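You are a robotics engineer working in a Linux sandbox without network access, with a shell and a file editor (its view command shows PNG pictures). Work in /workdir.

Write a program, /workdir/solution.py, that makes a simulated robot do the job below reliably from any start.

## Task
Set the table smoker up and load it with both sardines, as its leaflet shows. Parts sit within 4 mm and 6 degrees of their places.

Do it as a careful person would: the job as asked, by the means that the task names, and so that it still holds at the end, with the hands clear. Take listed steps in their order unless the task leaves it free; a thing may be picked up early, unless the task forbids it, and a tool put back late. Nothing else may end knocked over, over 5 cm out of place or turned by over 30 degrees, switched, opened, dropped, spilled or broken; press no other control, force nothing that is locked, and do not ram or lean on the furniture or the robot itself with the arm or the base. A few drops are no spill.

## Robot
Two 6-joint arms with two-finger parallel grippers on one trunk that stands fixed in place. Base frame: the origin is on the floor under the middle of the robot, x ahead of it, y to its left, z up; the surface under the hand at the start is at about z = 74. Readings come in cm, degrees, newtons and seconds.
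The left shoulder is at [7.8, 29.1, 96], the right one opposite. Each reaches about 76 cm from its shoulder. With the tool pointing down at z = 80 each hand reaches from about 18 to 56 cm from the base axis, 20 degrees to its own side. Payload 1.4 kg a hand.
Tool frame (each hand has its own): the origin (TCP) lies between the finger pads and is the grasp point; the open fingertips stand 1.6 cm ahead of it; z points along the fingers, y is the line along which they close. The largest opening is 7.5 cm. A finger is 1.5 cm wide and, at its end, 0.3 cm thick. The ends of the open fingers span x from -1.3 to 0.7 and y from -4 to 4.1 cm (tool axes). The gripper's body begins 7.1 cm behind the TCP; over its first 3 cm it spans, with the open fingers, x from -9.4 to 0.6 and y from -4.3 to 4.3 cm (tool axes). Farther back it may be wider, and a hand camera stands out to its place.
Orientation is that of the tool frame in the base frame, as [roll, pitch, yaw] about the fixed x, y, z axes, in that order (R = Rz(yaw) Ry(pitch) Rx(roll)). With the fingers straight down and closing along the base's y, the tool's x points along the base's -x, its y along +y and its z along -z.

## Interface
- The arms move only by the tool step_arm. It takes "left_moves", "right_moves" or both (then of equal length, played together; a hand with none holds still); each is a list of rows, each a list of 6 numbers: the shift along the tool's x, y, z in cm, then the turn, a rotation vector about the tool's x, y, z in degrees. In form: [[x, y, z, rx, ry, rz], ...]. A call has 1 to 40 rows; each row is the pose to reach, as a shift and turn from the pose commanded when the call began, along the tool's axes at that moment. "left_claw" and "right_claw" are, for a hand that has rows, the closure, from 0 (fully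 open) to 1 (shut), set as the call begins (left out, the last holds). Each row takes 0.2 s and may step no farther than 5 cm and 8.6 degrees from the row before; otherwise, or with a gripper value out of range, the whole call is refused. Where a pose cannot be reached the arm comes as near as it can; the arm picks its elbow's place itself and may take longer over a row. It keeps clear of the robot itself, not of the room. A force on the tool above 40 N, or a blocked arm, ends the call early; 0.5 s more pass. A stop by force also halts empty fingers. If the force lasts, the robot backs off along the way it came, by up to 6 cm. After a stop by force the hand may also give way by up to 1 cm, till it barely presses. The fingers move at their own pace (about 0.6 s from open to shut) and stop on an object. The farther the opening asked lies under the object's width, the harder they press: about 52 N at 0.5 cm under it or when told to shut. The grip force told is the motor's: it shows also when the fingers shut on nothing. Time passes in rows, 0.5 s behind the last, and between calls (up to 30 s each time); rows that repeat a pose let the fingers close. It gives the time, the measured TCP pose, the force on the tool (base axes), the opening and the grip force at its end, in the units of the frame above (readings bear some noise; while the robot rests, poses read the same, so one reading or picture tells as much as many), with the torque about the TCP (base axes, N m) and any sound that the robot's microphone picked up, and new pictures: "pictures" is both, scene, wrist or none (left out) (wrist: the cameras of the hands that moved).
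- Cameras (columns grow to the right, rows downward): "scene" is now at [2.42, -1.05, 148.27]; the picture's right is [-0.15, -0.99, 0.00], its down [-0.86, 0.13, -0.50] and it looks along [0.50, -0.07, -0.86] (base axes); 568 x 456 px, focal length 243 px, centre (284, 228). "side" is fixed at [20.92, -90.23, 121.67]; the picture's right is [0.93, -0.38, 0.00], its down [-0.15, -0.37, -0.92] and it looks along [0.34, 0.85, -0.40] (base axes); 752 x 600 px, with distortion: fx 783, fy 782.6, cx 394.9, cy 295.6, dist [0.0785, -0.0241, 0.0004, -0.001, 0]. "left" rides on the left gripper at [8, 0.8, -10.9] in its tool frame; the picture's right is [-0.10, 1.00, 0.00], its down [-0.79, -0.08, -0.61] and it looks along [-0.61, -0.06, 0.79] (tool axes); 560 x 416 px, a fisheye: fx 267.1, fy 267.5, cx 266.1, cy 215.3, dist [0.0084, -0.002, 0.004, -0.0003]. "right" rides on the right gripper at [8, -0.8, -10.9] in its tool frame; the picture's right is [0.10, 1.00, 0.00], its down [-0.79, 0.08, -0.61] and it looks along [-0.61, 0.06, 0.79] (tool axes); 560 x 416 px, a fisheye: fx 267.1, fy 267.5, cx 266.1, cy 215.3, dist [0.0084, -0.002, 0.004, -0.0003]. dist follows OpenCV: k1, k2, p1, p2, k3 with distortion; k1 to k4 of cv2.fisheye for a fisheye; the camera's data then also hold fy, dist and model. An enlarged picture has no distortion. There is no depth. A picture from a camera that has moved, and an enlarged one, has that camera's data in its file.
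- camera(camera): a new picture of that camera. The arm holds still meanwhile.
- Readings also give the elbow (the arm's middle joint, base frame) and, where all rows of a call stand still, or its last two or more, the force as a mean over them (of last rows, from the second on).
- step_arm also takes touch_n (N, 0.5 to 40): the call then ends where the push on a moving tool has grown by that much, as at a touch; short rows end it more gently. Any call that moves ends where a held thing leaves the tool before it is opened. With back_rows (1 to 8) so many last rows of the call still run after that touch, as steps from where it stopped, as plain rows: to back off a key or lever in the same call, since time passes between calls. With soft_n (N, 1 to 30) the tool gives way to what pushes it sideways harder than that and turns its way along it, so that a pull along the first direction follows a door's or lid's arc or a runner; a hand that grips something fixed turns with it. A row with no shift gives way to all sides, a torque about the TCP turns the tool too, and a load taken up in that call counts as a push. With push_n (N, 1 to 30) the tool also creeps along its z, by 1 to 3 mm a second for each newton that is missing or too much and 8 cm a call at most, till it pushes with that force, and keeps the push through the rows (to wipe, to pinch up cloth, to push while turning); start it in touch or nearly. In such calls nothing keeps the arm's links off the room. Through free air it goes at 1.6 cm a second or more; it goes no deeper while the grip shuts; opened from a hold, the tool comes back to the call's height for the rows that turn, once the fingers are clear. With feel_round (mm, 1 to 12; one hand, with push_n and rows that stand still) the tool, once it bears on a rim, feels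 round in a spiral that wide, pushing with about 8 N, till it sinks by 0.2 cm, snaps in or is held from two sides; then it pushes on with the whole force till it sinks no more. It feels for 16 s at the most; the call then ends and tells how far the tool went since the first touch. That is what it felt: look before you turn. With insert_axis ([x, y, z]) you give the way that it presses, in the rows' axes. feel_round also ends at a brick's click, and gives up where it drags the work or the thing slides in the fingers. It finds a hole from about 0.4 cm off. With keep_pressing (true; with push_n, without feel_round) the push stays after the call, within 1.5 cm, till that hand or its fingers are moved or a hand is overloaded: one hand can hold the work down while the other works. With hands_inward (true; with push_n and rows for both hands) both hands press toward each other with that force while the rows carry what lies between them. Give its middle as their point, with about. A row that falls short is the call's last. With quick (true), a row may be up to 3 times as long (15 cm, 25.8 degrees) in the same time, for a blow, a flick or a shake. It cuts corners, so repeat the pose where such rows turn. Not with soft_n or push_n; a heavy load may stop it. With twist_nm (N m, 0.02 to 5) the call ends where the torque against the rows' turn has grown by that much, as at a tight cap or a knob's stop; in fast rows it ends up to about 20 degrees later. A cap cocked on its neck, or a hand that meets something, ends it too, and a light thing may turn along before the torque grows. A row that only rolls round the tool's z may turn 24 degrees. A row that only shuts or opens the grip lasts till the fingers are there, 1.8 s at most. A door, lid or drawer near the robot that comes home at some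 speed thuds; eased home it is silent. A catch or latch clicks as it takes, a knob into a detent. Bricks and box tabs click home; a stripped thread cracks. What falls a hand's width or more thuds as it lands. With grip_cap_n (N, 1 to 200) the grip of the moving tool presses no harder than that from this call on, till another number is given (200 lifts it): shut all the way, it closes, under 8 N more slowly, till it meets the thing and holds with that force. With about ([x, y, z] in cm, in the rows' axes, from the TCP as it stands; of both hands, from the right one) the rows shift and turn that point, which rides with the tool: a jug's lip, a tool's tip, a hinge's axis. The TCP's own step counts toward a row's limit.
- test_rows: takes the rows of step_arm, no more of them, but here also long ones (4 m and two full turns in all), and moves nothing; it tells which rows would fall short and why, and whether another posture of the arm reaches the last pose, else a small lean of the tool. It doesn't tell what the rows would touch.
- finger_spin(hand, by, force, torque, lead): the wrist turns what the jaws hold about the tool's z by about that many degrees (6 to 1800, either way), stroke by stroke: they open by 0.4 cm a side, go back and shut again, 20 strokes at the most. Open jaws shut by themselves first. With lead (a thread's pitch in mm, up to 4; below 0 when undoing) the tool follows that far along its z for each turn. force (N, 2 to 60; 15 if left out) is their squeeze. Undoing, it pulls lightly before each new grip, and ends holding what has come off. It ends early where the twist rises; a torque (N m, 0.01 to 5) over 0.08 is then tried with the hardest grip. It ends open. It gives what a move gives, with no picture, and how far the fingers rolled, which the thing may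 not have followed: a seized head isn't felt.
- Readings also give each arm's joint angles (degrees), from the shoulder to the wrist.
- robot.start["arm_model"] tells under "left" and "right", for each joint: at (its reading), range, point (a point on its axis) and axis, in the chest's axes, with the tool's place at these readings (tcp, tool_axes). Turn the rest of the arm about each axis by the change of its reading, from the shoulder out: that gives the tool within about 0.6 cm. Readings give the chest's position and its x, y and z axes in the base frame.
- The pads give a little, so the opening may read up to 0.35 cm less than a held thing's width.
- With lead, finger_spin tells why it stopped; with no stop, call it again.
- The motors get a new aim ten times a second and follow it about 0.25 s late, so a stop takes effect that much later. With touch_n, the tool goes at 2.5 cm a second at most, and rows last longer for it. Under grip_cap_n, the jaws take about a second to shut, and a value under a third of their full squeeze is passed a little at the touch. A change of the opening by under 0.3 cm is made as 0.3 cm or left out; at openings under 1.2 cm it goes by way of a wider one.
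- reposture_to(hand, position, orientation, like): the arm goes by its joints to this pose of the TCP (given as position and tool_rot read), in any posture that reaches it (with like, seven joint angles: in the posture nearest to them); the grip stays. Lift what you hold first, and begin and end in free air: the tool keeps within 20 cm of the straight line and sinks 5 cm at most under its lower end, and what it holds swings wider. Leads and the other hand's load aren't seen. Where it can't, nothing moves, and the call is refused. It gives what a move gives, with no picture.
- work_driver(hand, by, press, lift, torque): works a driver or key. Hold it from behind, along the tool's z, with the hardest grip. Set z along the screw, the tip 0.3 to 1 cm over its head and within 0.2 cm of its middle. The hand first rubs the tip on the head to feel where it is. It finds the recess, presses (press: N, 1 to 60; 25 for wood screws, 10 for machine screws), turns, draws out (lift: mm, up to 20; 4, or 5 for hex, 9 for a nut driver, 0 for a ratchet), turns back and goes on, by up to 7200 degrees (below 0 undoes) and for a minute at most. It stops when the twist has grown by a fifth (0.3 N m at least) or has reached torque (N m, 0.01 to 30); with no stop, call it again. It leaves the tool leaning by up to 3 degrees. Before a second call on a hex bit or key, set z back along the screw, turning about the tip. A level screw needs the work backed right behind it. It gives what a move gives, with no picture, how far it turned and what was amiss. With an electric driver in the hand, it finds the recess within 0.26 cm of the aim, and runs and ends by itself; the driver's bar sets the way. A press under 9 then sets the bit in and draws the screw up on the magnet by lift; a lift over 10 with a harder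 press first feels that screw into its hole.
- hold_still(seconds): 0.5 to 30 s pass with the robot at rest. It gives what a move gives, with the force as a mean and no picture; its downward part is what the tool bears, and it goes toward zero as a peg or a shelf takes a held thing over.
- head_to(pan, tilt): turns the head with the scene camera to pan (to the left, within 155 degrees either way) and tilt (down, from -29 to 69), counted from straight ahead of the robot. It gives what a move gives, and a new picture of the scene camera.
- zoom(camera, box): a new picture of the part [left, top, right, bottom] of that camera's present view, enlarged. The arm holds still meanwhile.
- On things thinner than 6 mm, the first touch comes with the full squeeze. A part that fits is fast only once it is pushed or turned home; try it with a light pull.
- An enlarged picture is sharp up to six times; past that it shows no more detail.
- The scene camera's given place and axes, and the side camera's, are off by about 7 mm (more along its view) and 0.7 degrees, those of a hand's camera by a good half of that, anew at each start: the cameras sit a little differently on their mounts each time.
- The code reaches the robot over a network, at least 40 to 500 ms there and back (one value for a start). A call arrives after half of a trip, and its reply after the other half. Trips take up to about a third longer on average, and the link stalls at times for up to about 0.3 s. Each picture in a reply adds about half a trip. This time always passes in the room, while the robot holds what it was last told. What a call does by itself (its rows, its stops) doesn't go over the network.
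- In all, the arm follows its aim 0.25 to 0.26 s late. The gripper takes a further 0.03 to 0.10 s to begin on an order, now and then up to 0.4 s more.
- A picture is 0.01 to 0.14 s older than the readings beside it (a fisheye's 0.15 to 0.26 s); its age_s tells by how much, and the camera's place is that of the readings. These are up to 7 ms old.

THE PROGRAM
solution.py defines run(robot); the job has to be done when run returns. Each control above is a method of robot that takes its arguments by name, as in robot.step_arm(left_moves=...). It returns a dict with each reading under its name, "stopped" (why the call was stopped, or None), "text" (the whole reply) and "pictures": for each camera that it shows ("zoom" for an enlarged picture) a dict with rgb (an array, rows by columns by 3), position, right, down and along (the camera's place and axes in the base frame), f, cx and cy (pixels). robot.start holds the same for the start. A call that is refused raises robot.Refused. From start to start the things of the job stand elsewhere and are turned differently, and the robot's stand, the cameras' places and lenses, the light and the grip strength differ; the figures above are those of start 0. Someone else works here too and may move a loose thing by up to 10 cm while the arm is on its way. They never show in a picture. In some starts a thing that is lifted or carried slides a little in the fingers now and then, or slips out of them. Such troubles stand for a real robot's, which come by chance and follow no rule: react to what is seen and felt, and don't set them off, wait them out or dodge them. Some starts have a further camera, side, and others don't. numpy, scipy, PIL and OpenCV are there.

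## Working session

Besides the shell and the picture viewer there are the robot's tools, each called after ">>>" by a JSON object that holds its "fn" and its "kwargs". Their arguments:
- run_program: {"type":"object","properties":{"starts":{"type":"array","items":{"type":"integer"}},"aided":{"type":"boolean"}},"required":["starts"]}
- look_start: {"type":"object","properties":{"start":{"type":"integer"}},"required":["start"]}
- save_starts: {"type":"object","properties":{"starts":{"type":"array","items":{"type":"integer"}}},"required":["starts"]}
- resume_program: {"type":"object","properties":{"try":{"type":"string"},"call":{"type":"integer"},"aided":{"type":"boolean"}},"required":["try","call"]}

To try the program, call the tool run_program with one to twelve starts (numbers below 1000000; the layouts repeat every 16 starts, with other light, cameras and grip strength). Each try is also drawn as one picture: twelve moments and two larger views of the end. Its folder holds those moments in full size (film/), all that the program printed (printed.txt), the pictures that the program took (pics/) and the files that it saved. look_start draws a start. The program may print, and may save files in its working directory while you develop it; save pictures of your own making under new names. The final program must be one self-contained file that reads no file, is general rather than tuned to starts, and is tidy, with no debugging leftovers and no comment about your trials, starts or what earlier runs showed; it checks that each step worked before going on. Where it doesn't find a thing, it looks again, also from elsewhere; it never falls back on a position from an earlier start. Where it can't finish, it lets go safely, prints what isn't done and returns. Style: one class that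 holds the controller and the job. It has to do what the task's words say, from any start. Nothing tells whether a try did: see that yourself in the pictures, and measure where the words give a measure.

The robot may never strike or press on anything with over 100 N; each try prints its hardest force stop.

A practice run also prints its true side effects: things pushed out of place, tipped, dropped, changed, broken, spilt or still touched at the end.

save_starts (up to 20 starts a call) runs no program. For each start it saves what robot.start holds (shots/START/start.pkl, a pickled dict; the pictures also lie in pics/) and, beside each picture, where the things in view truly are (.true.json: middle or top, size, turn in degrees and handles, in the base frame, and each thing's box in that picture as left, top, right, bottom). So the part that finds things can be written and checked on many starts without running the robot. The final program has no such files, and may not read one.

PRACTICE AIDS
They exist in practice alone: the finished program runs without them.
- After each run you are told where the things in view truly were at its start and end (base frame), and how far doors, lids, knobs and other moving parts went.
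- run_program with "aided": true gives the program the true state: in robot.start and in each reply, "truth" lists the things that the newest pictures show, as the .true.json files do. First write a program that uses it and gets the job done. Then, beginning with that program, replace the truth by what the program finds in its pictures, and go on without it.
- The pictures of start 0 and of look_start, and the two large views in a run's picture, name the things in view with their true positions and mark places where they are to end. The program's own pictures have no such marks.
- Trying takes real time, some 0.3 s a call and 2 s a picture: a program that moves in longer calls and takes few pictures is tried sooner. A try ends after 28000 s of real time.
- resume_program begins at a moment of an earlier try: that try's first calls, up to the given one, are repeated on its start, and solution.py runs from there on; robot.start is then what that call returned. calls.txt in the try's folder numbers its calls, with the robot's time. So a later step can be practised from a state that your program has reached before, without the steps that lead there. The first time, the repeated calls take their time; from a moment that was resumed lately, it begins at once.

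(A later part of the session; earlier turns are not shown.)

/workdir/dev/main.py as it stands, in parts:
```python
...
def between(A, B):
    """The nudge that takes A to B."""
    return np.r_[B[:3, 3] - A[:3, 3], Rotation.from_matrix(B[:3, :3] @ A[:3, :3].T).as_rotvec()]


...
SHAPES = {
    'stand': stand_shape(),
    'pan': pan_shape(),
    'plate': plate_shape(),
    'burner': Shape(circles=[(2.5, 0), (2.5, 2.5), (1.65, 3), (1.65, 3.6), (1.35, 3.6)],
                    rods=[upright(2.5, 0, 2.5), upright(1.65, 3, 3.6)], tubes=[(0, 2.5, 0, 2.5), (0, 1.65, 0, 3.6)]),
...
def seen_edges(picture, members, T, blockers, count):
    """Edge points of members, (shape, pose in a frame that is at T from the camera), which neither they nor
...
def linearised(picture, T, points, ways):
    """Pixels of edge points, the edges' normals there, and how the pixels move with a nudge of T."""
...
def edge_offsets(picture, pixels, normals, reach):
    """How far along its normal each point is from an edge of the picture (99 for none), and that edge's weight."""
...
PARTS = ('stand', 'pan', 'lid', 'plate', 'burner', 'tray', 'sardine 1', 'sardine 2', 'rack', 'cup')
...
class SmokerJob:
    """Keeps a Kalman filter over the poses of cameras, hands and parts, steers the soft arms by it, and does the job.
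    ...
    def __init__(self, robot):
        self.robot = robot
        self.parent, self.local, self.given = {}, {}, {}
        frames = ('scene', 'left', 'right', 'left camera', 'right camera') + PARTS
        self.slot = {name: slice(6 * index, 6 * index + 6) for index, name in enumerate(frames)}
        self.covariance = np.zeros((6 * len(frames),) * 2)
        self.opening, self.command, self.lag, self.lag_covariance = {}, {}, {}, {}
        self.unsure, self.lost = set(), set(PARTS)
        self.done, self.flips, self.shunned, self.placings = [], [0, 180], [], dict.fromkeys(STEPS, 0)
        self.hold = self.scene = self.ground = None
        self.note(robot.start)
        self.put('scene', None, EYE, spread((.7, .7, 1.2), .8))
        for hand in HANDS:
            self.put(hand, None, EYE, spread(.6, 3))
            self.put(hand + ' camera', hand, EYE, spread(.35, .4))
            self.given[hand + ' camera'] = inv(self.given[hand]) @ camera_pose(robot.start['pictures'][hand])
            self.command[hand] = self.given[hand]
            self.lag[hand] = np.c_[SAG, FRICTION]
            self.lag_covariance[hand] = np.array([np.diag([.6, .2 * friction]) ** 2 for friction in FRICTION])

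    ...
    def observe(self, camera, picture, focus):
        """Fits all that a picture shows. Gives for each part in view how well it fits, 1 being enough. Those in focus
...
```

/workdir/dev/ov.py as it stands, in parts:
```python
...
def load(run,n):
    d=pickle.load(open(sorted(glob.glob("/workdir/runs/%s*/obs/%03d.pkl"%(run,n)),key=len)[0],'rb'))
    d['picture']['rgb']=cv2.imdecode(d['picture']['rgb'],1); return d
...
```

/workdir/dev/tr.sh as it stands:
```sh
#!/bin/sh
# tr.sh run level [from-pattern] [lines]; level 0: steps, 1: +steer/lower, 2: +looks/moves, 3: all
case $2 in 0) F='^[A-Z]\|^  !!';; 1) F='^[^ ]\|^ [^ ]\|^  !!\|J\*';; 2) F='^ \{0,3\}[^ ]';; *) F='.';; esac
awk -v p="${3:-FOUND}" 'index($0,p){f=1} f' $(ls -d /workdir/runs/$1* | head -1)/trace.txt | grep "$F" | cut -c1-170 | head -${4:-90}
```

```bash
cd /workdir; grep -n -i "stopped\|force on" runs/020_start38/calls.txt | cut -c1-300 | head; sh dev/tr.sh 020_start38 1 "PICK plate" 110
```

```text
PICK plate right lean 15 [0.0 0.0 3.0] side -138 t=535
 steer right 1 [.08 -.06] side 0.11 z[-.17 -.14]
 lower right 0.1 2 [.11 .04] side 0.12 z[-.05 -.03] F [-3 -1 1]
SEAT plate far [44.4 -7.7 80.6] strain 0.0
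 steer plate 1 [.01 -.17] side 0.18 z[-.16 .07]
 lower plate 6.5 7 [-.15 -.09] side 0.20 z[-.20 .03] F [2 2 8]
   #141 r plaJ*75 pan*51 [.45 .16 -.13][0.4 1.6 2.5] 
   #143 r plaJ*95 [-.36 -.18 .12][-0.3 -0.9 -1.7] 
 steer plate 0 [.01 -.13] side 0.15 z[-.41 .01]
 lower plate 6.5 4 [.13 .06] side 0.15 z[-.68 -.21] F [-2 -2 -0]
 lower plate 4.5 3 [.03 -.00] side 0.05 z[-.06 .26] F [-1 0 0]
 steer plate 0 [.03 .06] side 0.09 z[-.24 .08]
 lower plate 2.7 3 [.10 .03] side 0.12 z[-.23 -.00] F [0 1 1]
 lower plate 0.8 2 [.08 .09] side 0.12 z[-.08 .22] F [2 1 0]
   #153 r pla*96 panJ*74 handJ* [-.01 -.00 .00][-0.0 -0.0 -0.1] 
   #155 r pla*94 panJ*63 handJ* [-.01 .01 .01][0.0 -0.0 -0.0] 
   #157 r plaJ*77 pan*54 [-.10 .53 .67][0.1 -0.1 -0.1] 
 steer plate 2 [.40 -.75] side 0.85 z[-.10 .18]
 lower plate 0.1 4 [.08 -.28] side 0.31 z[-.13 .30] F [-5 0 0]
   #159 r pla*88 pan*59 sta*74 handJ* [-.01 .00 .01][-0.0 -0.1 -0.0] 
 steer plate 13 [.08 -.12] side 0.16 z[-.14 .12]
 lower plate 0.1 1 [-.14 -.04] side 0.17 z[-.21 -.03] F [-4 -1 -0]
   #170 s pan*80 sta*87 plaJ*97 [.58 -.22 .08][-0.2 -0.6 0.2] err[.09 .09 .03]0.4
UNSEATED plate [.76 .00 .08 .20] true [-0.8 -0.1 0.1 0.0 0.0] err[.05 .03 -.07 .20]
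PICK plate right lean 15 [0.0 0.0 3.0] side -65 t=691
 steer right 3 [-.03 -.12] side 0.13 z[-.01 .01]
 lower right 0.1 2 [-.03 -.04] side 0.07 z[-.04 .01] F [-1 0 1]
SEAT plate NEAR [44.5 -7.7 80.6] strain 0.0
   #181 r pla*94 panJ*78 handJ* [-.01 .01 .01][-0.1 -0.1 -0.1] 
 steer plate 5 [-.11 -.07] side 0.14 z[-.05 .27]
 lower plate 0.1 3 [-.03 .10] side 0.16 z[-.24 .14] F [-6 -3 0]
 steer plate 2 [-.00 .09] side 0.12 z[-.55 -.07]
 lower plate 0.1 1 [.09 -.06] side 0.12 z[-.40 .10] F [-7 -5 -0]
UNSEATED plate [.28 .04 .09 .31] true [-0.3 0.0 0.1 0.0 0.0] err[.08 .10 -.04 -.31]
PICK plate right lean 15 [0.0 0.0 3.0] side -66 t=773
 steer right 1 [.13 .04] side 0.14 z[.01 .03]
 lower right 0.1 3 [.05 -.06] side 0.09 z[-.36 -.30] F [0 -0 3]
SEAT plate NEAR [44.5 -7.7 80.6] strain 0.0
   #203 r pla*93 panJ*69 handJ* [.00 .00 -.00][-0.0 -0.0 -0.0] 
 steer plate 5 [-.10 -.05] side 0.17 z[-.01 .36]
 lower plate 0.1 2 [.13 .01] side 0.19 z[-.32 .01] F [2 2 1]
   #209 r pla*92 pan*52 handJ* [-.00 .01 .00][-0.0 -0.0 -0.0] 
   #213 r pla*96 panJ*73 handJ* [-.00 .01 .01][-0.1 -0.0 -0.0] 
   #215 r pla*94 panJ*66 handJ* [.00 -.00 -.00][-0.0 0.0 -0.0] 
 steer plate 5 [.24 -.40] side 0.48 z[-.11 -.05]
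 lower plate 0.1 2 [-.05 -.03] side 0.07 z[-.03 .03] F [-0 -1 -0]
   #217 r pla*70 pan*57 handJ* [.00 .00 -.00][-0.0 0.0 0.0] 
   #219 r pla*94 panJ*74 handJ* [.00 -.01 -.01][-0.0 -0.0 0.0] 
   #221 r pla*92 panJ*68 handJ* [-.00 .01 .01][-0.0 -0.0 0.0] 
   #223 r plaJ*85 pan*46 handJ* [-.04 .26 .32][-0.1 -0.1 -0.0] 
 steer plate 4 [-.06 .30] side 0.31 z[-.32 -.13]
 lower plate 0.1 2 [-.07 -.03] side 0.08 z[-.06 .18] F [-3 -2 -0]
   #227 r plaJ*97 [.19 -.52 -.31][0.3 0.8 1.0] 
UNSEATED plate [.58 .00 .10 .09] true [-0.5 0.0 0.1 0.0 0.0] err[-.03 .05 -.07 .09]
PICK plate right lean 15 [0.0 0.0 3.0] side -65 t=878
 steer right 1 [.14 .10] side 0.19 z[.02 .04]
 lower right 0.1 3 [-.03 .02] side 0.05 z[-.30 -.24] F [-3 -2 1]
SEAT plate NEAR [44.4 -7.6 80.6] strain 0.0
   #241 r pla*95 panJ*76 handJ* [-.00 .01 .01][-0.0 -0.0 -0.0] 
   #243 r pla*92 pan*66 handJ* [-.00 .01 .01][-0.0 -0.0 -0.0] 
 relax right
 steer plate 7 [.15 -.47] side 0.51 z[-.01 .42]
 lower plate 0.1 4 [-.21 .05] side 0.23 z[-.27 .03] F [0 0 1]
   #247 r pla*84 pan*60 handJ* [.00 -.00 -.00][-0.0 0.0 0.0] 
   #249 r pla*96 panJ*74 handJ* [-.00 .01 .01][-0.1 -0.0 -0.0] 
   #251 r pla*91 pan*51 handJ* [-.00 .01 .00][-0.0 -0.0 -0.0] 
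 steer plate 5 [-.04 .14] side 0.15 z[.19 .31]
 lower plate 0.1 2 [.02 -.02] side 0.02 z[-.05 .13] F [-3 -2 0]
   #255 r pla*97 panJ*78 handJ* [-.00 .01 -.00][-0.1 -0.0 -0.0] 
   #257 r pla*94 panJ*67 handJ* [-.00 .03 .02][-0.1 -0.0 0.0] 
   #259 r pla*79 pan*58 handJ* [.00 -.00 -.00][-0.0 0.0 0.0] 
 steer plate 7 [.02 -.15] side 0.17 z[-.09 .06]
 lower plate 0.1 1 [-.24 .04] side 0.25 z[-.05 .18] F [-2 -2 0]
 steer plate 2 [-.02 .15] side 0.16 z[-.15 -.01]
 lower plate 0.1 1 [-.07 .06] side 0.09 z[-.10 .05] F [-2 -2 0]
   #267 r pla*97 panJ*67 handJ* [.00 -.00 -.00][-0.0 0.0 0.0] 
 steer plate 2 [.04 -.01] side 0.05 z[-.07 .15]
 lower plate 0.1 2 [-.00 -.02] side 0.04 z[-.37 -.12] F [-3 -1 1]
   #273 r pla*94 pan*50 handJ* [-.00 .02 .02][-0.0 -0.0 0.0] 
 steer plate 4 [.06 .06] side 0.11 z[-.23 -.08]
 lower plate 0.1 1 [-.06 -.03] side 0.08 z[-.11 .04] F [-3 -2 0]
SEATED plate [.23 .03 .10 .46] true [-0.2 -0.0 0.1 -1.0 0.0] err[.01 .08 -.04 .54]
PICK rack right lean 10 [0.0 0.0 2.0] side -84 t=1039
 steer right 1 [.04 .05] side 0.07 z[-.07 -.06]
 lower right 0.1 5 [-.04 -.03] side 0.07 z[-.28 -.22] F [0 1 3]
DROP rack from 77.9 [35.1 -24.2 73.9]
TROUBLE the right hand was stopped: stopped in row 10 (right hand): the held thing left the tool; 
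PICK rack right lean 10 [0.0 0.0 2.0] side 96 t=1085
 steer right 1 [.06 -.04] side 0.08 z[.12 .15]
 lower right 0.1 5 [-.14 -.02] side 0.17 z[.05 .12] F [0 -0 3]
SEAT rack far [44.5 -7.7 84.2] strain 0.0
 steer rack 5 [.04 .06] side 0.08 z[-.42 .04]
 lower rack 2.8 3 [-.05 -.02] side 0.06 z[-.16 .10] F [8 4 0]
 lower rack 0.8 3 [.01 .06] side 0.07 z[-.39 -.10] F [-1 0 2]
 steer rack 0 [.02 -.12] side 0.19 z[-.10 .18]
 lower rack 0.1 2 [-.01 -.07] side 0.10 z[-.07 .06] F [-5 -3 3]
SEATED rack [.00 .03 .04 .11] true [0.1 -0.0 0.0 -1.0 0.0] err[-.10 .05 .03 1.11]
PICK sardine 1 right lean 20 [-1.2 0.0 0.8] side -89 t=1182
 steer right 1 [.11 .11] side 0.16 z[-.05 -.03]
 lower right 0.1 3 [.02 -.03] side 0.04 z[-.08 -.08] F [-0 0 3]
SEAT sardine 1 far [47.1 -6.4 84.7] strain 0.1
   #324 r sar1*75 panJ*74 handJ* [.00 -.00 .04][-0.3 0.0 0.0] 
 steer sardine 1 3 [.11 -.03] side 0.14 z[.24 .30]
 lower sardine 1 2.4 8 [.18 .08] side 0.22 z[-.05 -.04] F [-6 -2 -0]
 lower sardine 1 0.8 6 [.27 .12] side 0.30 z[-.07 -.02] F [-8 -4 -1]
 steer sardine 1 2 [-.00 .01] side 0.03 z[-.18 -.13]
 lower sardine 1 0.1 2 [.11 .05] side 0.14 z[-.24 -.19] F [-5 -2 -1]
SEATED sardine 1 [.17 .01 .07 1.33] true [-0.1 -2.8 0.0 1.0 0.0] err[-.07 .02 .03 .33]
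PICK sardine 2 left lean 25 [-1.2 0.0 0.8] side 91 t=1287
 steer left 1 [-.13 -.01] side 0.13 z[.11 .13]
```

```bash
cd /workdir; ls runs/020_start38; head -5 runs/020_start38/calls.txt | cut -c1-300; awk '{print $3,$4}' runs/020_start38/calls.txt | sort | uniq -c | sort -rn | head; cat runs/020_start38/printed.txt | cut -c1-800; grep -n "!!" runs/020_start38/trace.txt | head; sh dev/tr.sh 020_start38 2 "SEAT plate far" 60
```

```text
calls.txt
film
film.png
moves.pkl
obs
pics
printed.txt
solution.py
tape.pkl
trace.txt
1 1.2 s reposture_to
2 2.7 s reposture_to
3 4.0 s head_to
4 4.3 s zoom
5 4.7 s zoom
    478 s step_arm
    196 s camera
    190 s zoom
     15 s reposture_to
      1 s head_to
done 8 looks 384 real 2114 [(726, 'reseat plate'), (806, 'reseat plate'), (911, 'reseat plate'), (1072, 'right  10 (right hand): held thing left tool; '), (1455, 'The smoker is set up and loaded.')]
SEAT plate far [44.4 -7.7 80.6] strain 0.0
  move r 38 dq [22.1 -12.0 -12.4 34.7 10.5 -51.0] qerr [-0.0 0.0 -0.2 0.2 -0.2 0.2] err [.02 -.08 .05] F [-7 -4 -6]
   #135 r pla*90 [-.00 .01 -.00][-0.1 -0.1 -0.1] 
   #136 s pan*76 sta*88 pla*84 [.34 .01 -.15][-0.4 -1.1 -0.3] err[.09 -.07 .08]-1.1
  move r 5 dq [1.1 1.7 1.2 -3.0 -3.7 -0.3] qerr [0.1 -0.2 -0.3 -0.5 -0.0 -0.1] err [.27 .24 .36] F [1 -0 2]
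   #137 r pla*93 [-.01 .01 -.00][-0.2 -0.1 -0.0] 
   #138 s pan*78 sta*87 pla*82 [-.08 .02 .01][0.0 0.0 -0.0] err[.02 .08 .17]0.0
   #139 r pla*94 [-.00 .00 -.00][-0.1 -0.0 -0.0] 
   #140 s pan*77 sta*88 pla*79 [-.06 .04 .01][0.0 -0.0 -0.0] err[-.00 .00 .13]0.1
 steer plate 1 [.01 -.17] side 0.18 z[-.16 .07]
 lower plate 6.5 7 [-.15 -.09] side 0.20 z[-.20 .03] F [2 2 8]
   #141 r plaJ*75 pan*51 [.45 .16 -.13][0.4 1.6 2.5] 
   #142 s pan*75 sta*88 pla*34 [-.00 .00 -.00][0.0 0.0 -0.0] err[.05 .08 .27]-1.6
  move r 8 dq [0.0 0.3 -5.7 5.4 -0.0 0.0] qerr [0.0 0.0 0.8 -0.6 0.1 0.0] err [-.09 -.01 -.39] F [-9 -4 -4]
   #143 r plaJ*95 [-.36 -.18 .12][-0.3 -0.9 -1.7] 
   #144 s pan*78 sta*89 pla*78 [-.04 .02 .01][-0.1 -0.0 -0.0] err[.08 .03 .18]-0.1
   #145 r pla*94 [-.01 -.01 -.01][0.1 -0.1 -0.1] 
   #146 s pan*78 sta*88 pla*79 [-.01 -.00 -.00][-0.0 -0.0 0.0] err[.12 .11 .18]-0.1
 steer plate 0 [.01 -.13] side 0.15 z[-.41 .01]
 lower plate 6.5 4 [.13 .06] side 0.15 z[-.68 -.21] F [-2 -2 -0]
   #147 r pla*95 pan*56 [-.00 -.03 .00][0.2 0.0 -0.0] 
   #148 s pan*76 sta*88 pla*82 [-.03 .01 -.00][-0.0 -0.1 0.0] err[.06 .02 .11]-0.9
 lower plate 4.5 3 [.03 -.00] side 0.05 z[-.06 .26] F [-1 0 0]
   #149 r pla*96 pan*71 [-.01 -.01 -.01][0.1 -0.0 -0.0] 
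   #150 s pan*82 sta*87 pla*98 [-.03 .02 .00][0.0 -0.1 0.0] err[-.08 .14 .15]0.1
 steer plate 0 [.03 .06] side 0.09 z[-.24 .08]
 lower plate 2.7 3 [.10 .03] side 0.12 z[-.23 -.00] F [0 1 1]
   #151 r pla*84 pan*67 [-.01 -.01 -.01][0.1 -0.1 -0.0] 
   #152 s pan*86 sta*88 [-.03 -.01 -.01][-0.0 -0.1 0.1] err[-.03 .09 -.03]-0.1
 lower plate 0.8 2 [.08 .09] side 0.12 z[-.08 .22] F [2 1 0]
   #153 r pla*96 panJ*74 handJ* [-.01 -.00 .00][-0.0 -0.0 -0.1] 
   #154 s pan*79 sta*88 [-.05 .00 -.00][0.0 -0.0 -0.0] err[.49 -.03 .07]0.1
   #155 r pla*94 panJ*63 handJ* [-.01 .01 .01][0.0 -0.0 -0.0] 
   #156 s pan*79 sta*86 [-.03 .01 -.01][0.0 -0.0 -0.0] err[1.07 -.03 .05]-0.2
   #157 r plaJ*77 pan*54 [-.10 .53 .67][0.1 -0.1 -0.1] 
   #158 s pan*78 sta*88 [-.00 .00 -.00][0.0 0.0 0.0] err[1.92 -.04 -.03]0.1
 steer plate 2 [.40 -.75] side 0.85 z[-.10 .18]
 lower plate 0.1 4 [.08 -.28] side 0.31 z[-.13 .30] F [-5 0 0]
   #159 r pla*88 pan*59 sta*74 handJ* [-.01 .00 .01][-0.0 -0.1 -0.0] 
   #160 s pan*78 sta*88 [.04 -.06 -.03][-0.2 -0.4 0.4] err[.87 .01 .01]-0.0
   #161 r pla*97 pan*58 sta*75 [-.00 -.01 .01][0.1 -0.0 -0.0] 
   #162 s pan*80 sta*87 [.07 -.06 -.01][-0.1 -0.3 0.2] err[.80 -.03 -.00]0.8
   #163 r pla*97 pan*58 [.00 -.04 -.01][0.2 -0.0 -0.0] 
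   #164 s pan*81 sta*89 [.00 -.00 -.00][-0.0 -0.0 0.0] err[.83 .01 -.08]0.9
 steer plate 13 [.08 -.12] side 0.16 z[-.14 .12]
 lower plate 0.1 1 [-.14 -.04] side 0.17 z[-.21 -.03] F [-4 -1 -0]
   #165 r pla*98 pan*59 [.00 -.02 -.01][0.1 -0.0 -0.0] 
   #166 s pan*80 sta*86 [.00 -.00 -.00][-0.0 -0.0 0.0] err[.79 -.02 -.04]0.2
  grip right 1.8 -> 1.8 0.0
  move r 12 dq [0.0 -1.9 -9.4 11.3 -0.0 -0.0] qerr [0.1 0.1 0.7 0.4 -0.1 -0.1] err [-.44 -.21 -.42] F [-1 -1 -2]
   #167 r pla*86 [.15 -.02 -.04][0.2 0.2 0.0] 
  move r 31 dq [-45.4 -36.1 35.0 5.0 -17.4 68.8] qerr [0.2 0.9 -0.1 0.0 -0.2 0.1] err [.05 .00 -.32] F [-4 2 -2]
   #168 s   
   #169 s   
   #170 s pan*80 sta*87 plaJ*97 [.58 -.22 .08][-0.2 -0.6 0.2] err[.09 .09 .03]0.4
   #171 s sar2*81 [.00 -.00 -.00][0.0 0.0 -0.0] 
   #172 s pan*80 sta*88 [.00 -.00 .00][0.0 -0.0 -0.0] err[.05 -.01 -.05]-0.0
   #173 s pla*97 pan*78 sta*87 [-.00 .00 .00][-0.0 -0.0 0.0] err[.05 .03 -.07]0.2
UNSEATED plate [.76 .00 .08 .20] true [-0.8 -0.1 0.1 0.0 0.0] err[.05 .03 -.07 .20]
PICK plate right lean 15 [0.0 0.0 3.0] side -65 t=691
```

```bash
cd /workdir; cat dev/ov.py; cat src/p3_vision.py
```

```text
"""ov.py run out n1 n2 ... : overlays of fitted poses on logged pictures"""
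import sys,glob,pickle
from main import *
def load(run,n):
    d=pickle.load(open(sorted(glob.glob("/workdir/runs/%s*/obs/%03d.pkl"%(run,n)),key=len)[0],'rb'))
    d['picture']['rgb']=cv2.imdecode(d['picture']['rgb'],1); return d
COL=[(255,0,0),(0,255,0),(0,255,255),(255,255,0),(255,0,255),(255,128,0)]
def draw(d,k=1.,raw=False):
    p=d['picture']; im=cv2.resize(p['rgb'],None,fx=k,fy=k,interpolation=cv2.INTER_CUBIC)
    A=d['after']
    if not raw:
      for i,n in enumerate(x for x in A if x in PARTS):
        bl=[(SHAPES[kind(o)],A[o],-.02) for o in A if o in PARTS and o!=n]+[(gripper_shape(d['opening'][h]),A[h],.1) for h in HANDS]
        pts=seen_edges(p,[(SHAPES[kind(n)],EYE)],A[n],bl,260)[0]
        for u,v in project(p,apply(A[n],pts)): cv2.circle(im,(int((u+.5)*k*4-2),int((v+.5)*k*4-2)),3,COL[i%6],-1,cv2.LINE_AA,2)
    return im
if __name__=='__main__':
    run,out=sys.argv[1:3]; ims=[]; k=1.; cols=2
    for a in sys.argv[3:]:
        if a[0]=='k': k=float(a[1:]); continue
        if a[0]=='c': cols=int(a[1:]); continue
        im=draw(load(run,int(a.strip('r'))),k,'r' in a); c=np.zeros((int(456*k),int(568*k),3),np.uint8); c[:im.shape[0],:im.shape[1]]=im[:c.shape[0],:c.shape[1]]
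        cv2.putText(c,a,(4,16),0,.5,(255,255,0),1); ims.append(c)
    while len(ims)%cols: ims.append(0*ims[0])
    cv2.imwrite('/workdir/v/'+out,np.vstack([np.hstack(ims[i:i+cols]) for i in range(0,len(ims),cols)])[...,::-1])


# ---------------------------------------------------------------- pictures

DIRECTIONS = 12
Match = namedtuple('Match', 'pose share score count information pull')


def camera_pose(picture):
    u, _, v = np.linalg.svd(np.array([picture['right'], picture['down'], picture['along']], float).T)
    return pose(picture['position'], u @ v)


def project(picture, points):
    """Pixels of points given in the camera's frame."""
    if picture.get('model') == 'fisheye':
        r = np.hypot(points[..., 0], points[..., 1]) + 1e-9
        a = np.arctan2(r, points[..., 2])
        scale = a * np.polyval(np.r_[np.array(picture['dist'])[::-1], 1], a * a) / r
    else:
        scale = 1 / np.maximum(points[..., 2], 1e-3)
    focal = np.array([picture['f'], picture.get('fy', picture['f'])])
    return points[..., :2] * scale[..., None] * focal + [picture['cx'] - .5, picture['cy'] - .5]


def in_view(picture, points):
    pixels = project(picture, points)
    inside = ((pixels > 2) & (pixels < np.array(picture['rgb'].shape[1::-1]) - 3)).all(-1)
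    return inside & (points[..., 2] > np.maximum(.56 * np.linalg.norm(points, axis=-1), 1))


def with_edges(picture, cover=(), fish=None):
    """The picture with its gradient tensor and, for each direction, the distance to the nearest edge in quarter pixels.
    Edges are left out within the hull of cover, points in the camera's frame. For a fish at that distance, thin bright
    lines such as wires are left out too, and the blue-green of its back counts for more."""
    light = np.log(picture['rgb'].astype(np.float32) + 30)
    if fish:
        wire = cv2.getStructuringElement(cv2.MORPH_ELLIPSE, (int(.45 * picture['f'] / fish) // 2 * 2 + 1,) * 2)
        light = np.dstack([cv2.morphologyEx(light.mean(2), cv2.MORPH_OPEN, wire),
                           4 * cv2.GaussianBlur(light[..., 1:].mean(2) - light[..., 0], (0, 0), 1.2)])
    light = cv2.GaussianBlur(light, (0, 0), .9)
    gx, gy = cv2.Scharr(light, -1, 1, 0) / 32, cv2.Scharr(light, -1, 0, 1) / 32
    xx, xy, yy = (gx * gx).mean(2), (gx * gy).mean(2), (gy * gy).mean(2)
    angle, strength = .5 * np.arctan2(2 * xy, xx - yy), np.sqrt(np.hypot(2 * xy, xx - yy))
    noise = max(.008, 3 * float(np.percentile(strength, 35)))
    if len(cover):
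        mask = np.ones_like(strength)
        cv2.fillConvexPoly(mask, cv2.convexHull(np.clip(project(picture, cover), -2000, 2000).astype(np.int32)), 0)
        mask = cv2.erode(mask, np.ones((9, 9)))
        xx, xy, yy, strength = xx * mask, xy * mask, yy * mask, strength * mask
    x, y = np.meshgrid(*(np.arange(n, dtype=np.float32) for n in strength.shape[::-1]))
    ridge = strength > noise
    for side in (-1, 1):
        ridge &= strength >= cv2.remap(strength, x + side * np.cos(angle), y + side * np.sin(angle), cv2.INTER_LINEAR)
    nearest = []
    for k in range(DIRECTIONS):
        on = ridge & (np.cos(2 * (angle - k * np.pi / DIRECTIONS)) > np.cos(2.2 * np.pi / DIRECTIONS))
        on &= cv2.boxFilter(on.astype(np.uint8), -1, (5, 5), normalize=False) >= 4
        nearest.append(np.minimum(4 * cv2.distanceTransform((~on).astype(np.uint8), cv2.DIST_L2, 3), 255))
    return dict(picture, cover=cover, tensor=np.dstack([xx, xy, yy]), noise=noise, nearest=np.array(nearest, np.uint8))


def seen_edges(picture, members, T, blockers, count):
    """Edge points of members, (shape, pose in a frame that is at T from the camera), which neither they nor
    blockers, (shape, pose from the camera, margin), hide; with their directions and edge numbers."""
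    found = []
    blockers = list(blockers) + [(shape, T @ M, -.02) for shape, M in members]
    for index, (shape, M) in enumerate(members):
        points, ways, numbers = outline(shape, inv(T @ M)[:3, 3], .15 if shape.body else .3)
        found.append((apply(M, points), ways @ M[:3, :3].T, np.where(numbers < 0, -1, numbers + 1000 * index)))
    points, ways, numbers = (np.concatenate(column) for column in zip(*found))
    keep = np.flatnonzero(in_view(picture, apply(T, points)))
    for shape, B, margin in blockers:
        keep = keep[~hidden(shape, apply(inv(B) @ T, points[keep]), inv(B)[:3, 3], margin)]
    keep = keep[np.linspace(0, len(keep) - 1, min(count, len(keep))).astype(int)]
    return points[keep], ways[keep], numbers[keep]


def linearised(picture, T, points, ways):
    """Pixels of edge points, the edges' normals there, and how the pixels move with a nudge of T."""
    placed = apply(T, points)
    pixels = project(picture, placed)
    slope = np.stack([project(picture, placed + step) - pixels for step in np.eye(3) * 1e-3], -1) * 1e3
    along = (slope @ (ways @ T[:3, :3].T)[..., None])[..., 0]
    along /= np.linalg.norm(along, axis=1)[:, None] + 1e-9
    return pixels, np.c_[-along[:, 1], along[:, 0]], np.concatenate([slope, np.cross((placed - T[:3, 3])[:, None], slope)], -1)


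def direction_bins(normals):
    return np.round(np.arctan2(normals[:, 1], normals[:, 0]) / np.pi * DIRECTIONS).astype(int) % DIRECTIONS


def signs(numbers):
    return np.where(numbers < 0, -1, 1)


def search(picture, members, T0, covariance, blockers, tries=1200):
    """The pose near T0 whose edges lie closest to the picture's, by an annealed random search."""
    random = np.random.default_rng(0)
    root = np.linalg.cholesky(covariance + 1e-10 * np.eye(6))
    height, width = picture['rgb'].shape[:2]
    best, pool, blur = np.zeros(6), None, None
    while True:
        T = nudge(T0, root @ best)
        points, ways, numbers = seen_edges(picture, members, T, blockers, 200)
        if len(points) < 12:
            return T
        pixels, normals, slope = linearised(picture, T, points, ways)
        slope = slope @ root
        across = np.einsum('ni,nij->nj', normals, slope)
        stiffness = across.T @ across / len(points)
        if pool is None:
            if np.trace(stiffness) < .7:
                return T
            blur = float(np.clip(np.sqrt(np.trace(stiffness)) / 3, 1.5, 9))
            pool = np.vstack([best, 1.3 * random.standard_normal((2 * tries, 6))])
        else:
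            steps = random.standard_normal((tries, 6)) @ np.linalg.cholesky(np.linalg.inv(2 * np.eye(6) + stiffness / blur ** 2)).T
            pool = np.vstack([pool, pool[(random.random(tries) ** 2 * len(pool)).astype(int)] + steps * random.uniform(.3, 1.2, (tries, 1))])
        x, y = (np.clip(pixels[:, i] + (pool - best) @ slope[:, i].T + .5, 0, size - 1).astype(int) for i, size in enumerate((width, height)))
        gain = 1 / (1 + (np.arange(256) / 4 / blur) ** 2)
        score = gain[picture['nearest'].ravel()[(direction_bins(normals) * height + y) * width + x]] @ signs(numbers) / len(points)
        pool = pool[np.argsort(.004 * (pool ** 2).sum(1) - score)[:60]]
        best = pool[0]
        if blur < 1.1:
            return nudge(T0, root @ best)
        blur *= .72


def edge_offsets(picture, pixels, normals, reach):
    """How far along its normal each point is from an edge of the picture (99 for none), and that edge's weight."""
    steps = np.arange(-reach - .5, reach + .6, .5)
    places = (pixels[:, None] + steps[:, None] * normals[:, None]).astype(np.float32)
    xx, xy, yy = np.moveaxis(cv2.remap(picture['tensor'], places[..., 0], places[..., 1], cv2.INTER_LINEAR), -1, 0)
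    nx, ny = normals[:, :1], normals[:, 1:]
    across = xx * nx * nx + 2 * xy * nx * ny + yy * ny * ny
    profile = cv2.GaussianBlur(np.sqrt(np.maximum(across - 4 * (xx + yy - across), 0)).astype(np.float32), (5, 1), .9)
    before, here, after = profile[:, :-2], profile[:, 1:-1], profile[:, 2:]
    peak = (here >= before) & (here > after) & (here > .8 * picture['noise'])
    offset = steps[1:-1] + .25 * (before - after) / np.minimum(before - 2 * here + after, -1e-9)
    weight = here / (here + 2 * picture['noise'])
    chosen = np.arange(len(pixels)), np.where(peak, weight / (1 + (2 * offset / reach) ** 2), 0).argmax(1)
    return np.where(peak[chosen], offset[chosen], 99.), weight[chosen] * peak[chosen]


def match(picture, members, T0, covariance, blockers=()):
    """Fits members, expected at T0 from the camera, to the picture's edges. Gives the pose, the share of their edge
    points that met an edge, a finer score, and the evidence on the nudge from T0 as an information matrix and vector."""
    T = search(picture, members, T0, covariance, blockers)
    prior = np.linalg.inv(covariance + 1e-10 * np.eye(6))
    for turn_number, reach in enumerate((3, 3, 2.5, 2.5, 2, 2)):
        if turn_number % 3 == 0:
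            points, ways, numbers = seen_edges(picture, members, T, blockers, 600)
        if len(points) < 12:
            return Match(T0, 0., 0., 0, np.zeros((6, 6)), np.zeros(6))
        pixels, normals, slope = linearised(picture, T, points, ways)
        across = np.einsum('ni,nij->nj', normals, slope)
        offset, weight = edge_offsets(picture, pixels, normals, reach)
        variance = .3 ** 2 + (.03 * np.linalg.norm(across[:, :3], axis=1)) ** 2
        _, edge, size = np.unique(numbers, return_inverse=True, return_counts=True)
        weighted = across.T * weight * (numbers >= 0) / variance / (1 + offset ** 2 / (4 * variance)) ** 2 / (2 + size[edge] / 4)
        information, pull = weighted @ across, weighted @ (offset + across @ between(T0, T))
        T = nudge(T0, np.linalg.solve(information + prior, pull))
    met = np.abs(offset[numbers >= 0]) < 1.5
    return Match(T, met.sum() / max(len(met), 1), np.mean(signs(numbers) / (1 + offset ** 2)), len(met), information, pull)


def tempered(found, floor):
    """A match's evidence, made no surer than the covariance floor allows."""
    softening = np.linalg.inv(np.eye(6) + found.information @ floor)
    return softening @ found.information, softening @ found.pull


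def from_above(picture, camera, region):
    """The picture as its camera would take it looking straight down, cut to a region (x0, x1, y0, y1) of the table."""
    x0, x1, y0, y1 = region
    above, scale = pose(camera[:3, 3], np.diag([1., -1, -1])), 9
    view = dict(f=scale * (camera[2, 3] - TABLE), cx=scale * (camera[0, 3] - x0), cy=scale * (y1 - camera[1, 3]))
    x, y = np.meshgrid(np.arange(x0, x1, 1 / scale) + .5 / scale, np.arange(y1, y0, -1 / scale) - .5 / scale)
    pixels = project(picture, apply(inv(camera), np.dstack([x, y, np.full_like(x, TABLE)]))).astype(np.float32)
    rgb = cv2.remap(picture['rgb'], pixels[..., 0], pixels[..., 1], cv2.INTER_LINEAR, borderMode=cv2.BORDER_REFLECT)
    return with_edges(dict(view, rgb=rgb)), above


def candidates(view, above, region, what, members, level, count):
    """The likeliest places for a part, with what it bears, lying flat at that level, in a view from above."""
    step = .4 if what in ROUND or what == 'sardine' else .8
    xs, ys = np.arange(region[0], region[1], step), np.arange(region[2], region[3], step)
    yaws = [0] if what in ROUND else range(0, 360 if what == 'sardine' else 180, 5)
    gain = (1 / (1 + (np.arange(256) / 4 / (5 * step)) ** 2)).astype(np.float32)
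    gains = gain[np.pad(view['nearest'], ((0, 0), (1, 1), (1, 1)), constant_values=255)]
    scores = np.zeros((len(yaws), len(ys), len(xs)), np.float32)
    for score, yaw in zip(scores, yaws):
        T = inv(above) @ flat(xs.mean(), ys.mean(), level, yaw)
        points, ways, numbers = seen_edges(view, members, T, (), 100)
        pixels, normals, slope = linearised(view, T, points, ways)
        for (u, v), k, scale, sign in zip(pixels + 1.5, direction_bins(normals), slope[:, 0, 0], signs(numbers)):
            rows = np.clip(v - scale * (ys - ys.mean()), 0, gains.shape[1] - 1).astype(int)
            columns = np.clip(u + scale * (xs - xs.mean()), 0, gains.shape[2] - 1).astype(int)
            score += int(sign) * gains[k][rows][:, columns]
    places = []
    for _ in range(count):
        k, j, i = np.unravel_index(scores.argmax(), scores.shape)
        places.append(flat(xs[i], ys[j], level, yaws[k]))
        alike = np.abs((np.array(yaws) - yaws[k] + 180) % 360 - 180) < 100
        scores[np.ix_(alike | (what != 'sardine'), np.abs(ys - ys[j]) < 2.5, np.abs(xs - xs[i]) < 2.5)] = 0
    return places
```

```bash
cd /workdir/dev; OMP_NUM_THREADS=1 python3 ov.py 020_start38 a.png c2 k1.3 151 153 155r 157 
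```

```text
(no output)
```

View /workdir/v/a.png

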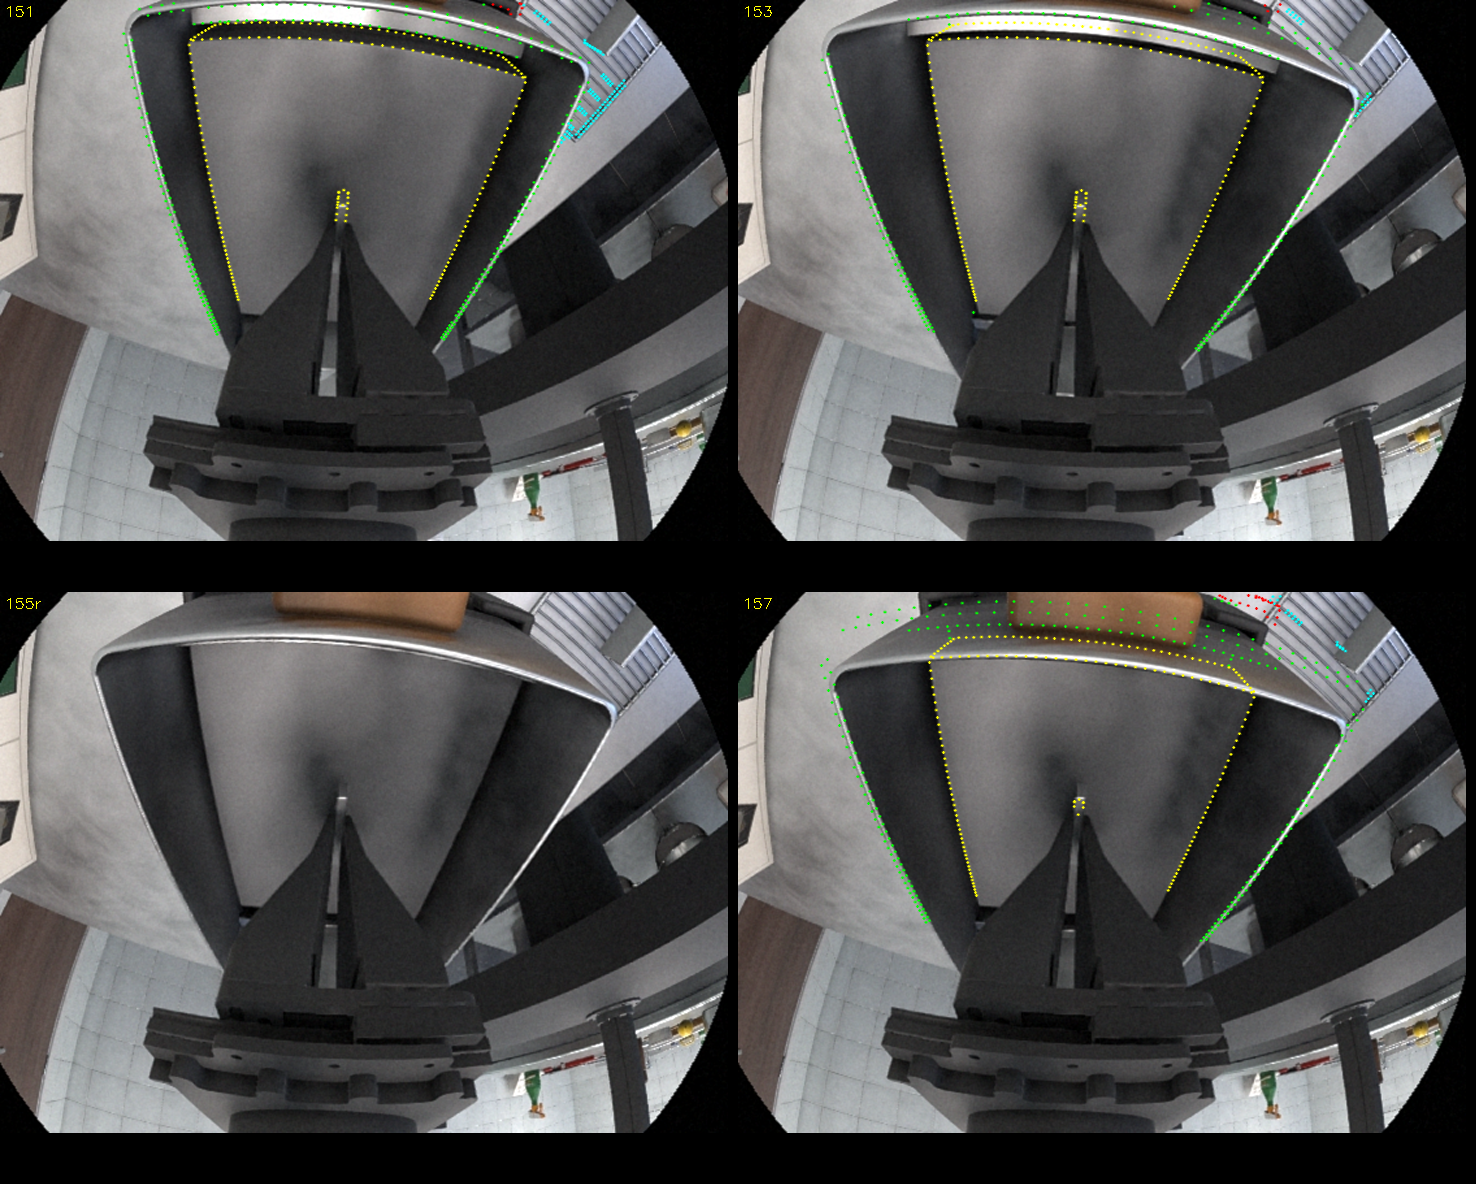

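```bash
cd /workdir/dev; ls; cat > rp.py <<'E'
"""rp.py run n : replays one look, printing each match"""
import sys,pickle,main
from main import *
from ov import load
np.set_printoptions(precision=2,suppress=True,linewidth=200)
def job(d):
    j=SmokerJob.__new__(SmokerJob); j.__dict__.update(pickle.loads(d['state']))
    frames=('scene','left','right','left camera','right camera')+PARTS
    j.slot={n:slice(6*i,6*i+6) for i,n in enumerate(frames)}; return j
if __name__=='__main__':
  for n in sys.argv[2:]:
    d=load(sys.argv[1],int(n)); j=job(d); m0=main.match; f0=j.fit; cur=[None]; ims=[]
    def fit(camera,picture,members,suspects): cur[0]=members; return f0(camera,picture,members,suspects)
    def m(p,mem,T,c,b=()):
        r=m0(p,mem,T,c,b); e=between(T,r.pose); e=np.r_[T[:3,:3].T@e[:3],np.degrees(T[:3,:3].T@e[3:])]
        print(n,cur[0],'sd',np.sqrt(np.diag(c))[:3],'share %.2f score %.2f n %d'%(r.share,r.score,r.count),e)
        if cur[0]==['pan'] and mem[0][0] is SHAPES['pan']:
            im=cv2.resize(p['rgb'],None,fx=1.3,fy=1.3); pts,ways,num=seen_edges(p,mem,r.pose,b,600)
            px,no,sl=linearised(p,r.pose,pts,ways); off,w=edge_offsets(p,px,no,2)
            for (u,v),o,k in zip(px,off,num): cv2.circle(im,(int((u+.5)*1.3),int((v+.5)*1.3)),1,(0,0,255) if k<0 else (0,255,0) if abs(o)<1.5 else (255,0,0),-1)
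            ims.append(im)
        return r
    main.match=m; j.fit=fit
    print(j.observe(d['camera'],d['picture'],d['focus'])); main.match=m0
    if ims: cv2.imwrite('/workdir/v/rp%s.png'%n,np.hstack(ims[:2])[...,::-1])
E
OMP_NUM_THREADS=1 python3 rp.py 020_start38 151 153 155; sed -n 1,186p ../src/p2_shapes.py | grep -n "def \|'pan'" 
```

```text
__pycache__
an1.py
an2.py
an3.py
an4.py
an5.py
an6.py
an7.py
arm.py
bias.py
calib0.py
cams0.pkl
det1.py
dims.py
ed.py
edges.py
fing.py
fing2.py
fish.py
fish2.py
fish3.py
fish4.py
fish5.py
fish6.py
fish7.py
fish8.py
fish9.py
fishcases.pkl
fishlib.py
fishobs.pkl
fishobs.py
fishset.py
fishtrue.pkl
fishtrue2.pkl
fit.py
gate.py
geo.py
lay.py
loc0.pkl
loc0.py
main.py
mk.sh
ov.py
plot.py
probe.py
reach.py
rect.py
rel.py
replay.py
rfish.py
rk.py
rk2.py
rl.py
servo.py
shp.py
st1.py
st2.py
st3.py
stall.py
stand.py
t_askew.py
top.py
top2.py
tr.sh
tracer.py
wrapper.py
151 ['plate'] sd [0.05 0.06 0.06] share 0.84 score 0.75 n 190 [-0.02 -0.03  0.   -0.16  0.07 -0.05]
151 ['plate'] sd [0.07 0.34 0.35] share 0.86 score 0.76 n 190 [-0.02 -0.03  0.   -0.25  0.16 -0.07]
151 ['cup', 'burner', 'rack', 'sardine 2', 'tray', 'sardine 1', 'lid', 'pan', 'stand'] sd [0.12 0.12 0.12] share 0.70 score 0.59 n 391 [ 0.   -0.05  0.17  0.54 -0.1  -0.12]
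151 ['cup'] sd [0.1 0.1 0.1] share 0.00 score 0.00 n 0 [0. 0. 0. 0. 0. 0.]
151 ['burner'] sd [0.1 0.1 0.1] share 0.00 score 0.00 n 0 [0. 0. 0. 0. 0. 0.]
151 ['rack'] sd [0.11 0.12 0.14] share 0.81 score 0.63 n 103 [ 0.02 -0.03 -0.03 -0.06 -0.08 -0.1 ]
151 ['sardine 2'] sd [0.1  0.11 0.09] share 0.00 score 0.00 n 0 [0. 0. 0. 0. 0. 0.]
151 ['tray'] sd [0.1  0.11 0.09] share 0.00 score 0.00 n 0 [0. 0. 0. 0. 0. 0.]
151 ['sardine 1'] sd [0.11 0.11 0.09] share 0.00 score 0.00 n 0 [0. 0. 0. 0. 0. 0.]
151 ['lid'] sd [0.15 0.18 0.13] share 0.00 score 0.00 n 0 [0. 0. 0. 0. 0. 0.]
151 ['pan'] sd [0.08 0.08 0.08] share 0.67 score 0.61 n 276 [ 0.01  0.07  0.1  -0.23  0.08 -0.06]
151 ['pan'] sd [0.33 0.32 0.32] share 0.66 score 0.61 n 275 [ 0.    0.09  0.1   0.07  0.09 -0.08]
151 ['stand'] sd [0.06 0.06 0.06] share 0.00 score 0.00 n 0 [0. 0. 0. 0. 0. 0.]
{'plate': np.float64(1.0526315789473684), 'rack': np.float64(1.343042071197411), 'pan': np.float64(1.2252964426877468)}
153 ['plate'] sd [0.05 0.06 0.06] share 0.96 score 0.89 n 140 [ 0.   -0.03  0.   -0.17 -0.03 -0.  ]
153 ['plate'] sd [0.07 0.34 0.35] share 0.96 score 0.89 n 140 [ 0.01 -0.03  0.   -0.29 -0.1  -0.01]
153 ['cup', 'burner', 'rack', 'sardine 2', 'tray', 'sardine 1', 'lid', 'pan', 'stand'] sd [0.11 0.1  0.1 ] share 0.61 score 0.52 n 307 [0.09 0.   0.04 0.22 0.   0.05]
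153 ['cup'] sd [0.09 0.09 0.09] share 0.00 score 0.00 n 0 [0. 0. 0. 0. 0. 0.]
153 ['burner'] sd [0.1  0.09 0.09] share 0.00 score 0.00 n 0 [0. 0. 0. 0. 0. 0.]
153 ['rack'] sd [0.1  0.11 0.12] share 0.83 score 0.69 n 24 [-0.02 -0.03 -0.02 -0.08  0.03 -0.07]
153 ['sardine 2'] sd [0.13 0.13 0.09] share 0.00 score 0.00 n 0 [0. 0. 0. 0. 0. 0.]
153 ['tray'] sd [0.13 0.13 0.09] share 0.00 score 0.00 n 0 [0. 0. 0. 0. 0. 0.]
153 ['sardine 1'] sd [0.13 0.14 0.09] share 0.00 score 0.00 n 0 [0. 0. 0. 0. 0. 0.]
153 ['lid'] sd [0.2  0.19 0.12] share 0.00 score 0.00 n 0 [0. 0. 0. 0. 0. 0.]
153 ['pan'] sd [0.09 0.09 0.09] share 0.61 score 0.54 n 250 [-0.02  0.    0.02  0.02  0.05 -0.08]
153 ['pan'] sd [0.33 0.32 0.32] share 0.74 score 0.69 n 213 [-0.56  0.    0.02  0.04  0.17 -0.11]
153 ['stand'] sd [0.14 0.09 0.09] share 0.00 score 0.00 n 0 [0. 0. 0. 0. 0. 0.]
{'plate': np.float64(1.2053571428571428), 'pan': np.float64(1.3486982501067009)}
155 ['plate'] sd [0.05 0.06 0.06] share 0.94 score 0.82 n 140 [ 0.03 -0.02  0.   -0.13  0.06  0.  ]
155 ['plate'] sd [0.07 0.34 0.35] share 0.93 score 0.87 n 143 [ 0.2  -0.03 -0.   -0.23  0.09 -0.03]
155 ['cup', 'burner', 'rack', 'sardine 2', 'tray', 'sardine 1', 'lid', 'pan', 'stand'] sd [0.09 0.09 0.08] share 0.49 score 0.42 n 307 [-0.   -0.02 -0.03 -0.2  -0.26  0.26]
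155 ['cup', 'burner', 'rack', 'sardine 2', 'tray', 'sardine 1', 'lid', 'pan', 'stand'] sd [0.32 0.31 0.31] share 0.59 score 0.50 n 357 [-0.5   0.   -0.01  0.13  0.16  0.15]
155 ['cup', 'burner', 'rack', 'sardine 2', 'tray', 'sardine 1', 'lid', 'pan', 'stand'] sd [1.06 1.05 1.05] share 0.58 score 0.50 n 359 [-0.51 -0.   -0.01  0.13  0.08  0.18]
155 ['cup'] sd [0.08 0.08 0.08] share 0.00 score 0.00 n 0 [0. 0. 0. 0. 0. 0.]
155 ['burner'] sd [0.1  0.09 0.09] share 0.00 score 0.00 n 0 [0. 0. 0. 0. 0. 0.]
155 ['rack'] sd [0.12 0.13 0.15] share 0.94 score 0.75 n 18 [-0.29 -0.11  0.1   0.03  0.33  0.46]
155 ['sardine 2'] sd [0.16 0.14 0.08] share 0.00 score 0.00 n 0 [0. 0. 0. 0. 0. 0.]
155 ['tray'] sd [0.16 0.14 0.09] share 0.00 score 0.00 n 0 [0. 0. 0. 0. 0. 0.]
155 ['sardine 1'] sd [0.17 0.15 0.09] share 0.00 score 0.00 n 0 [0. 0. 0. 0. 0. 0.]
155 ['lid'] sd [0.26 0.21 0.13] share 0.00 score 0.00 n 0 [0. 0. 0. 0. 0. 0.]
155 ['pan'] sd [0.08 0.08 0.08] share 0.52 score 0.46 n 248 [ 0.04 -0.   -0.01 -0.    0.02  0.02]
155 ['pan'] sd [0.33 0.32 0.32] share 0.63 score 0.59 n 215 [-0.53 -0.   -0.01  0.   -0.04 -0.02]
155 ['stand'] sd [0.15 0.09 0.1 ] share 0.00 score 0.00 n 0 [0. 0. 0. 0. 0. 0.]
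{'plate': np.float64(1.169642857142857), 'pan': np.float64(1.1416490486257926)}
11:def mirrored(items, axes=(0, 1)):
18:def path(*points):
22:def rectangle(x, y, z, corner=0.0):
27:def block(x, y, z0, z1):
31:def upright(radius, z0, z1):
35:def stand_shape():
47:def pan_shape():
58:def plate_shape():
67:def rack_shape():
74:def fingers_shape(opening):
81:def gripper_shape(opening):
91:    'pan': pan_shape(),
110:def kind(name):
114:def outline(shape, eye, step):
145:def hidden(shape, points, eye, grow):
163:def distance(shape, points):
175:def room(points, things):
```

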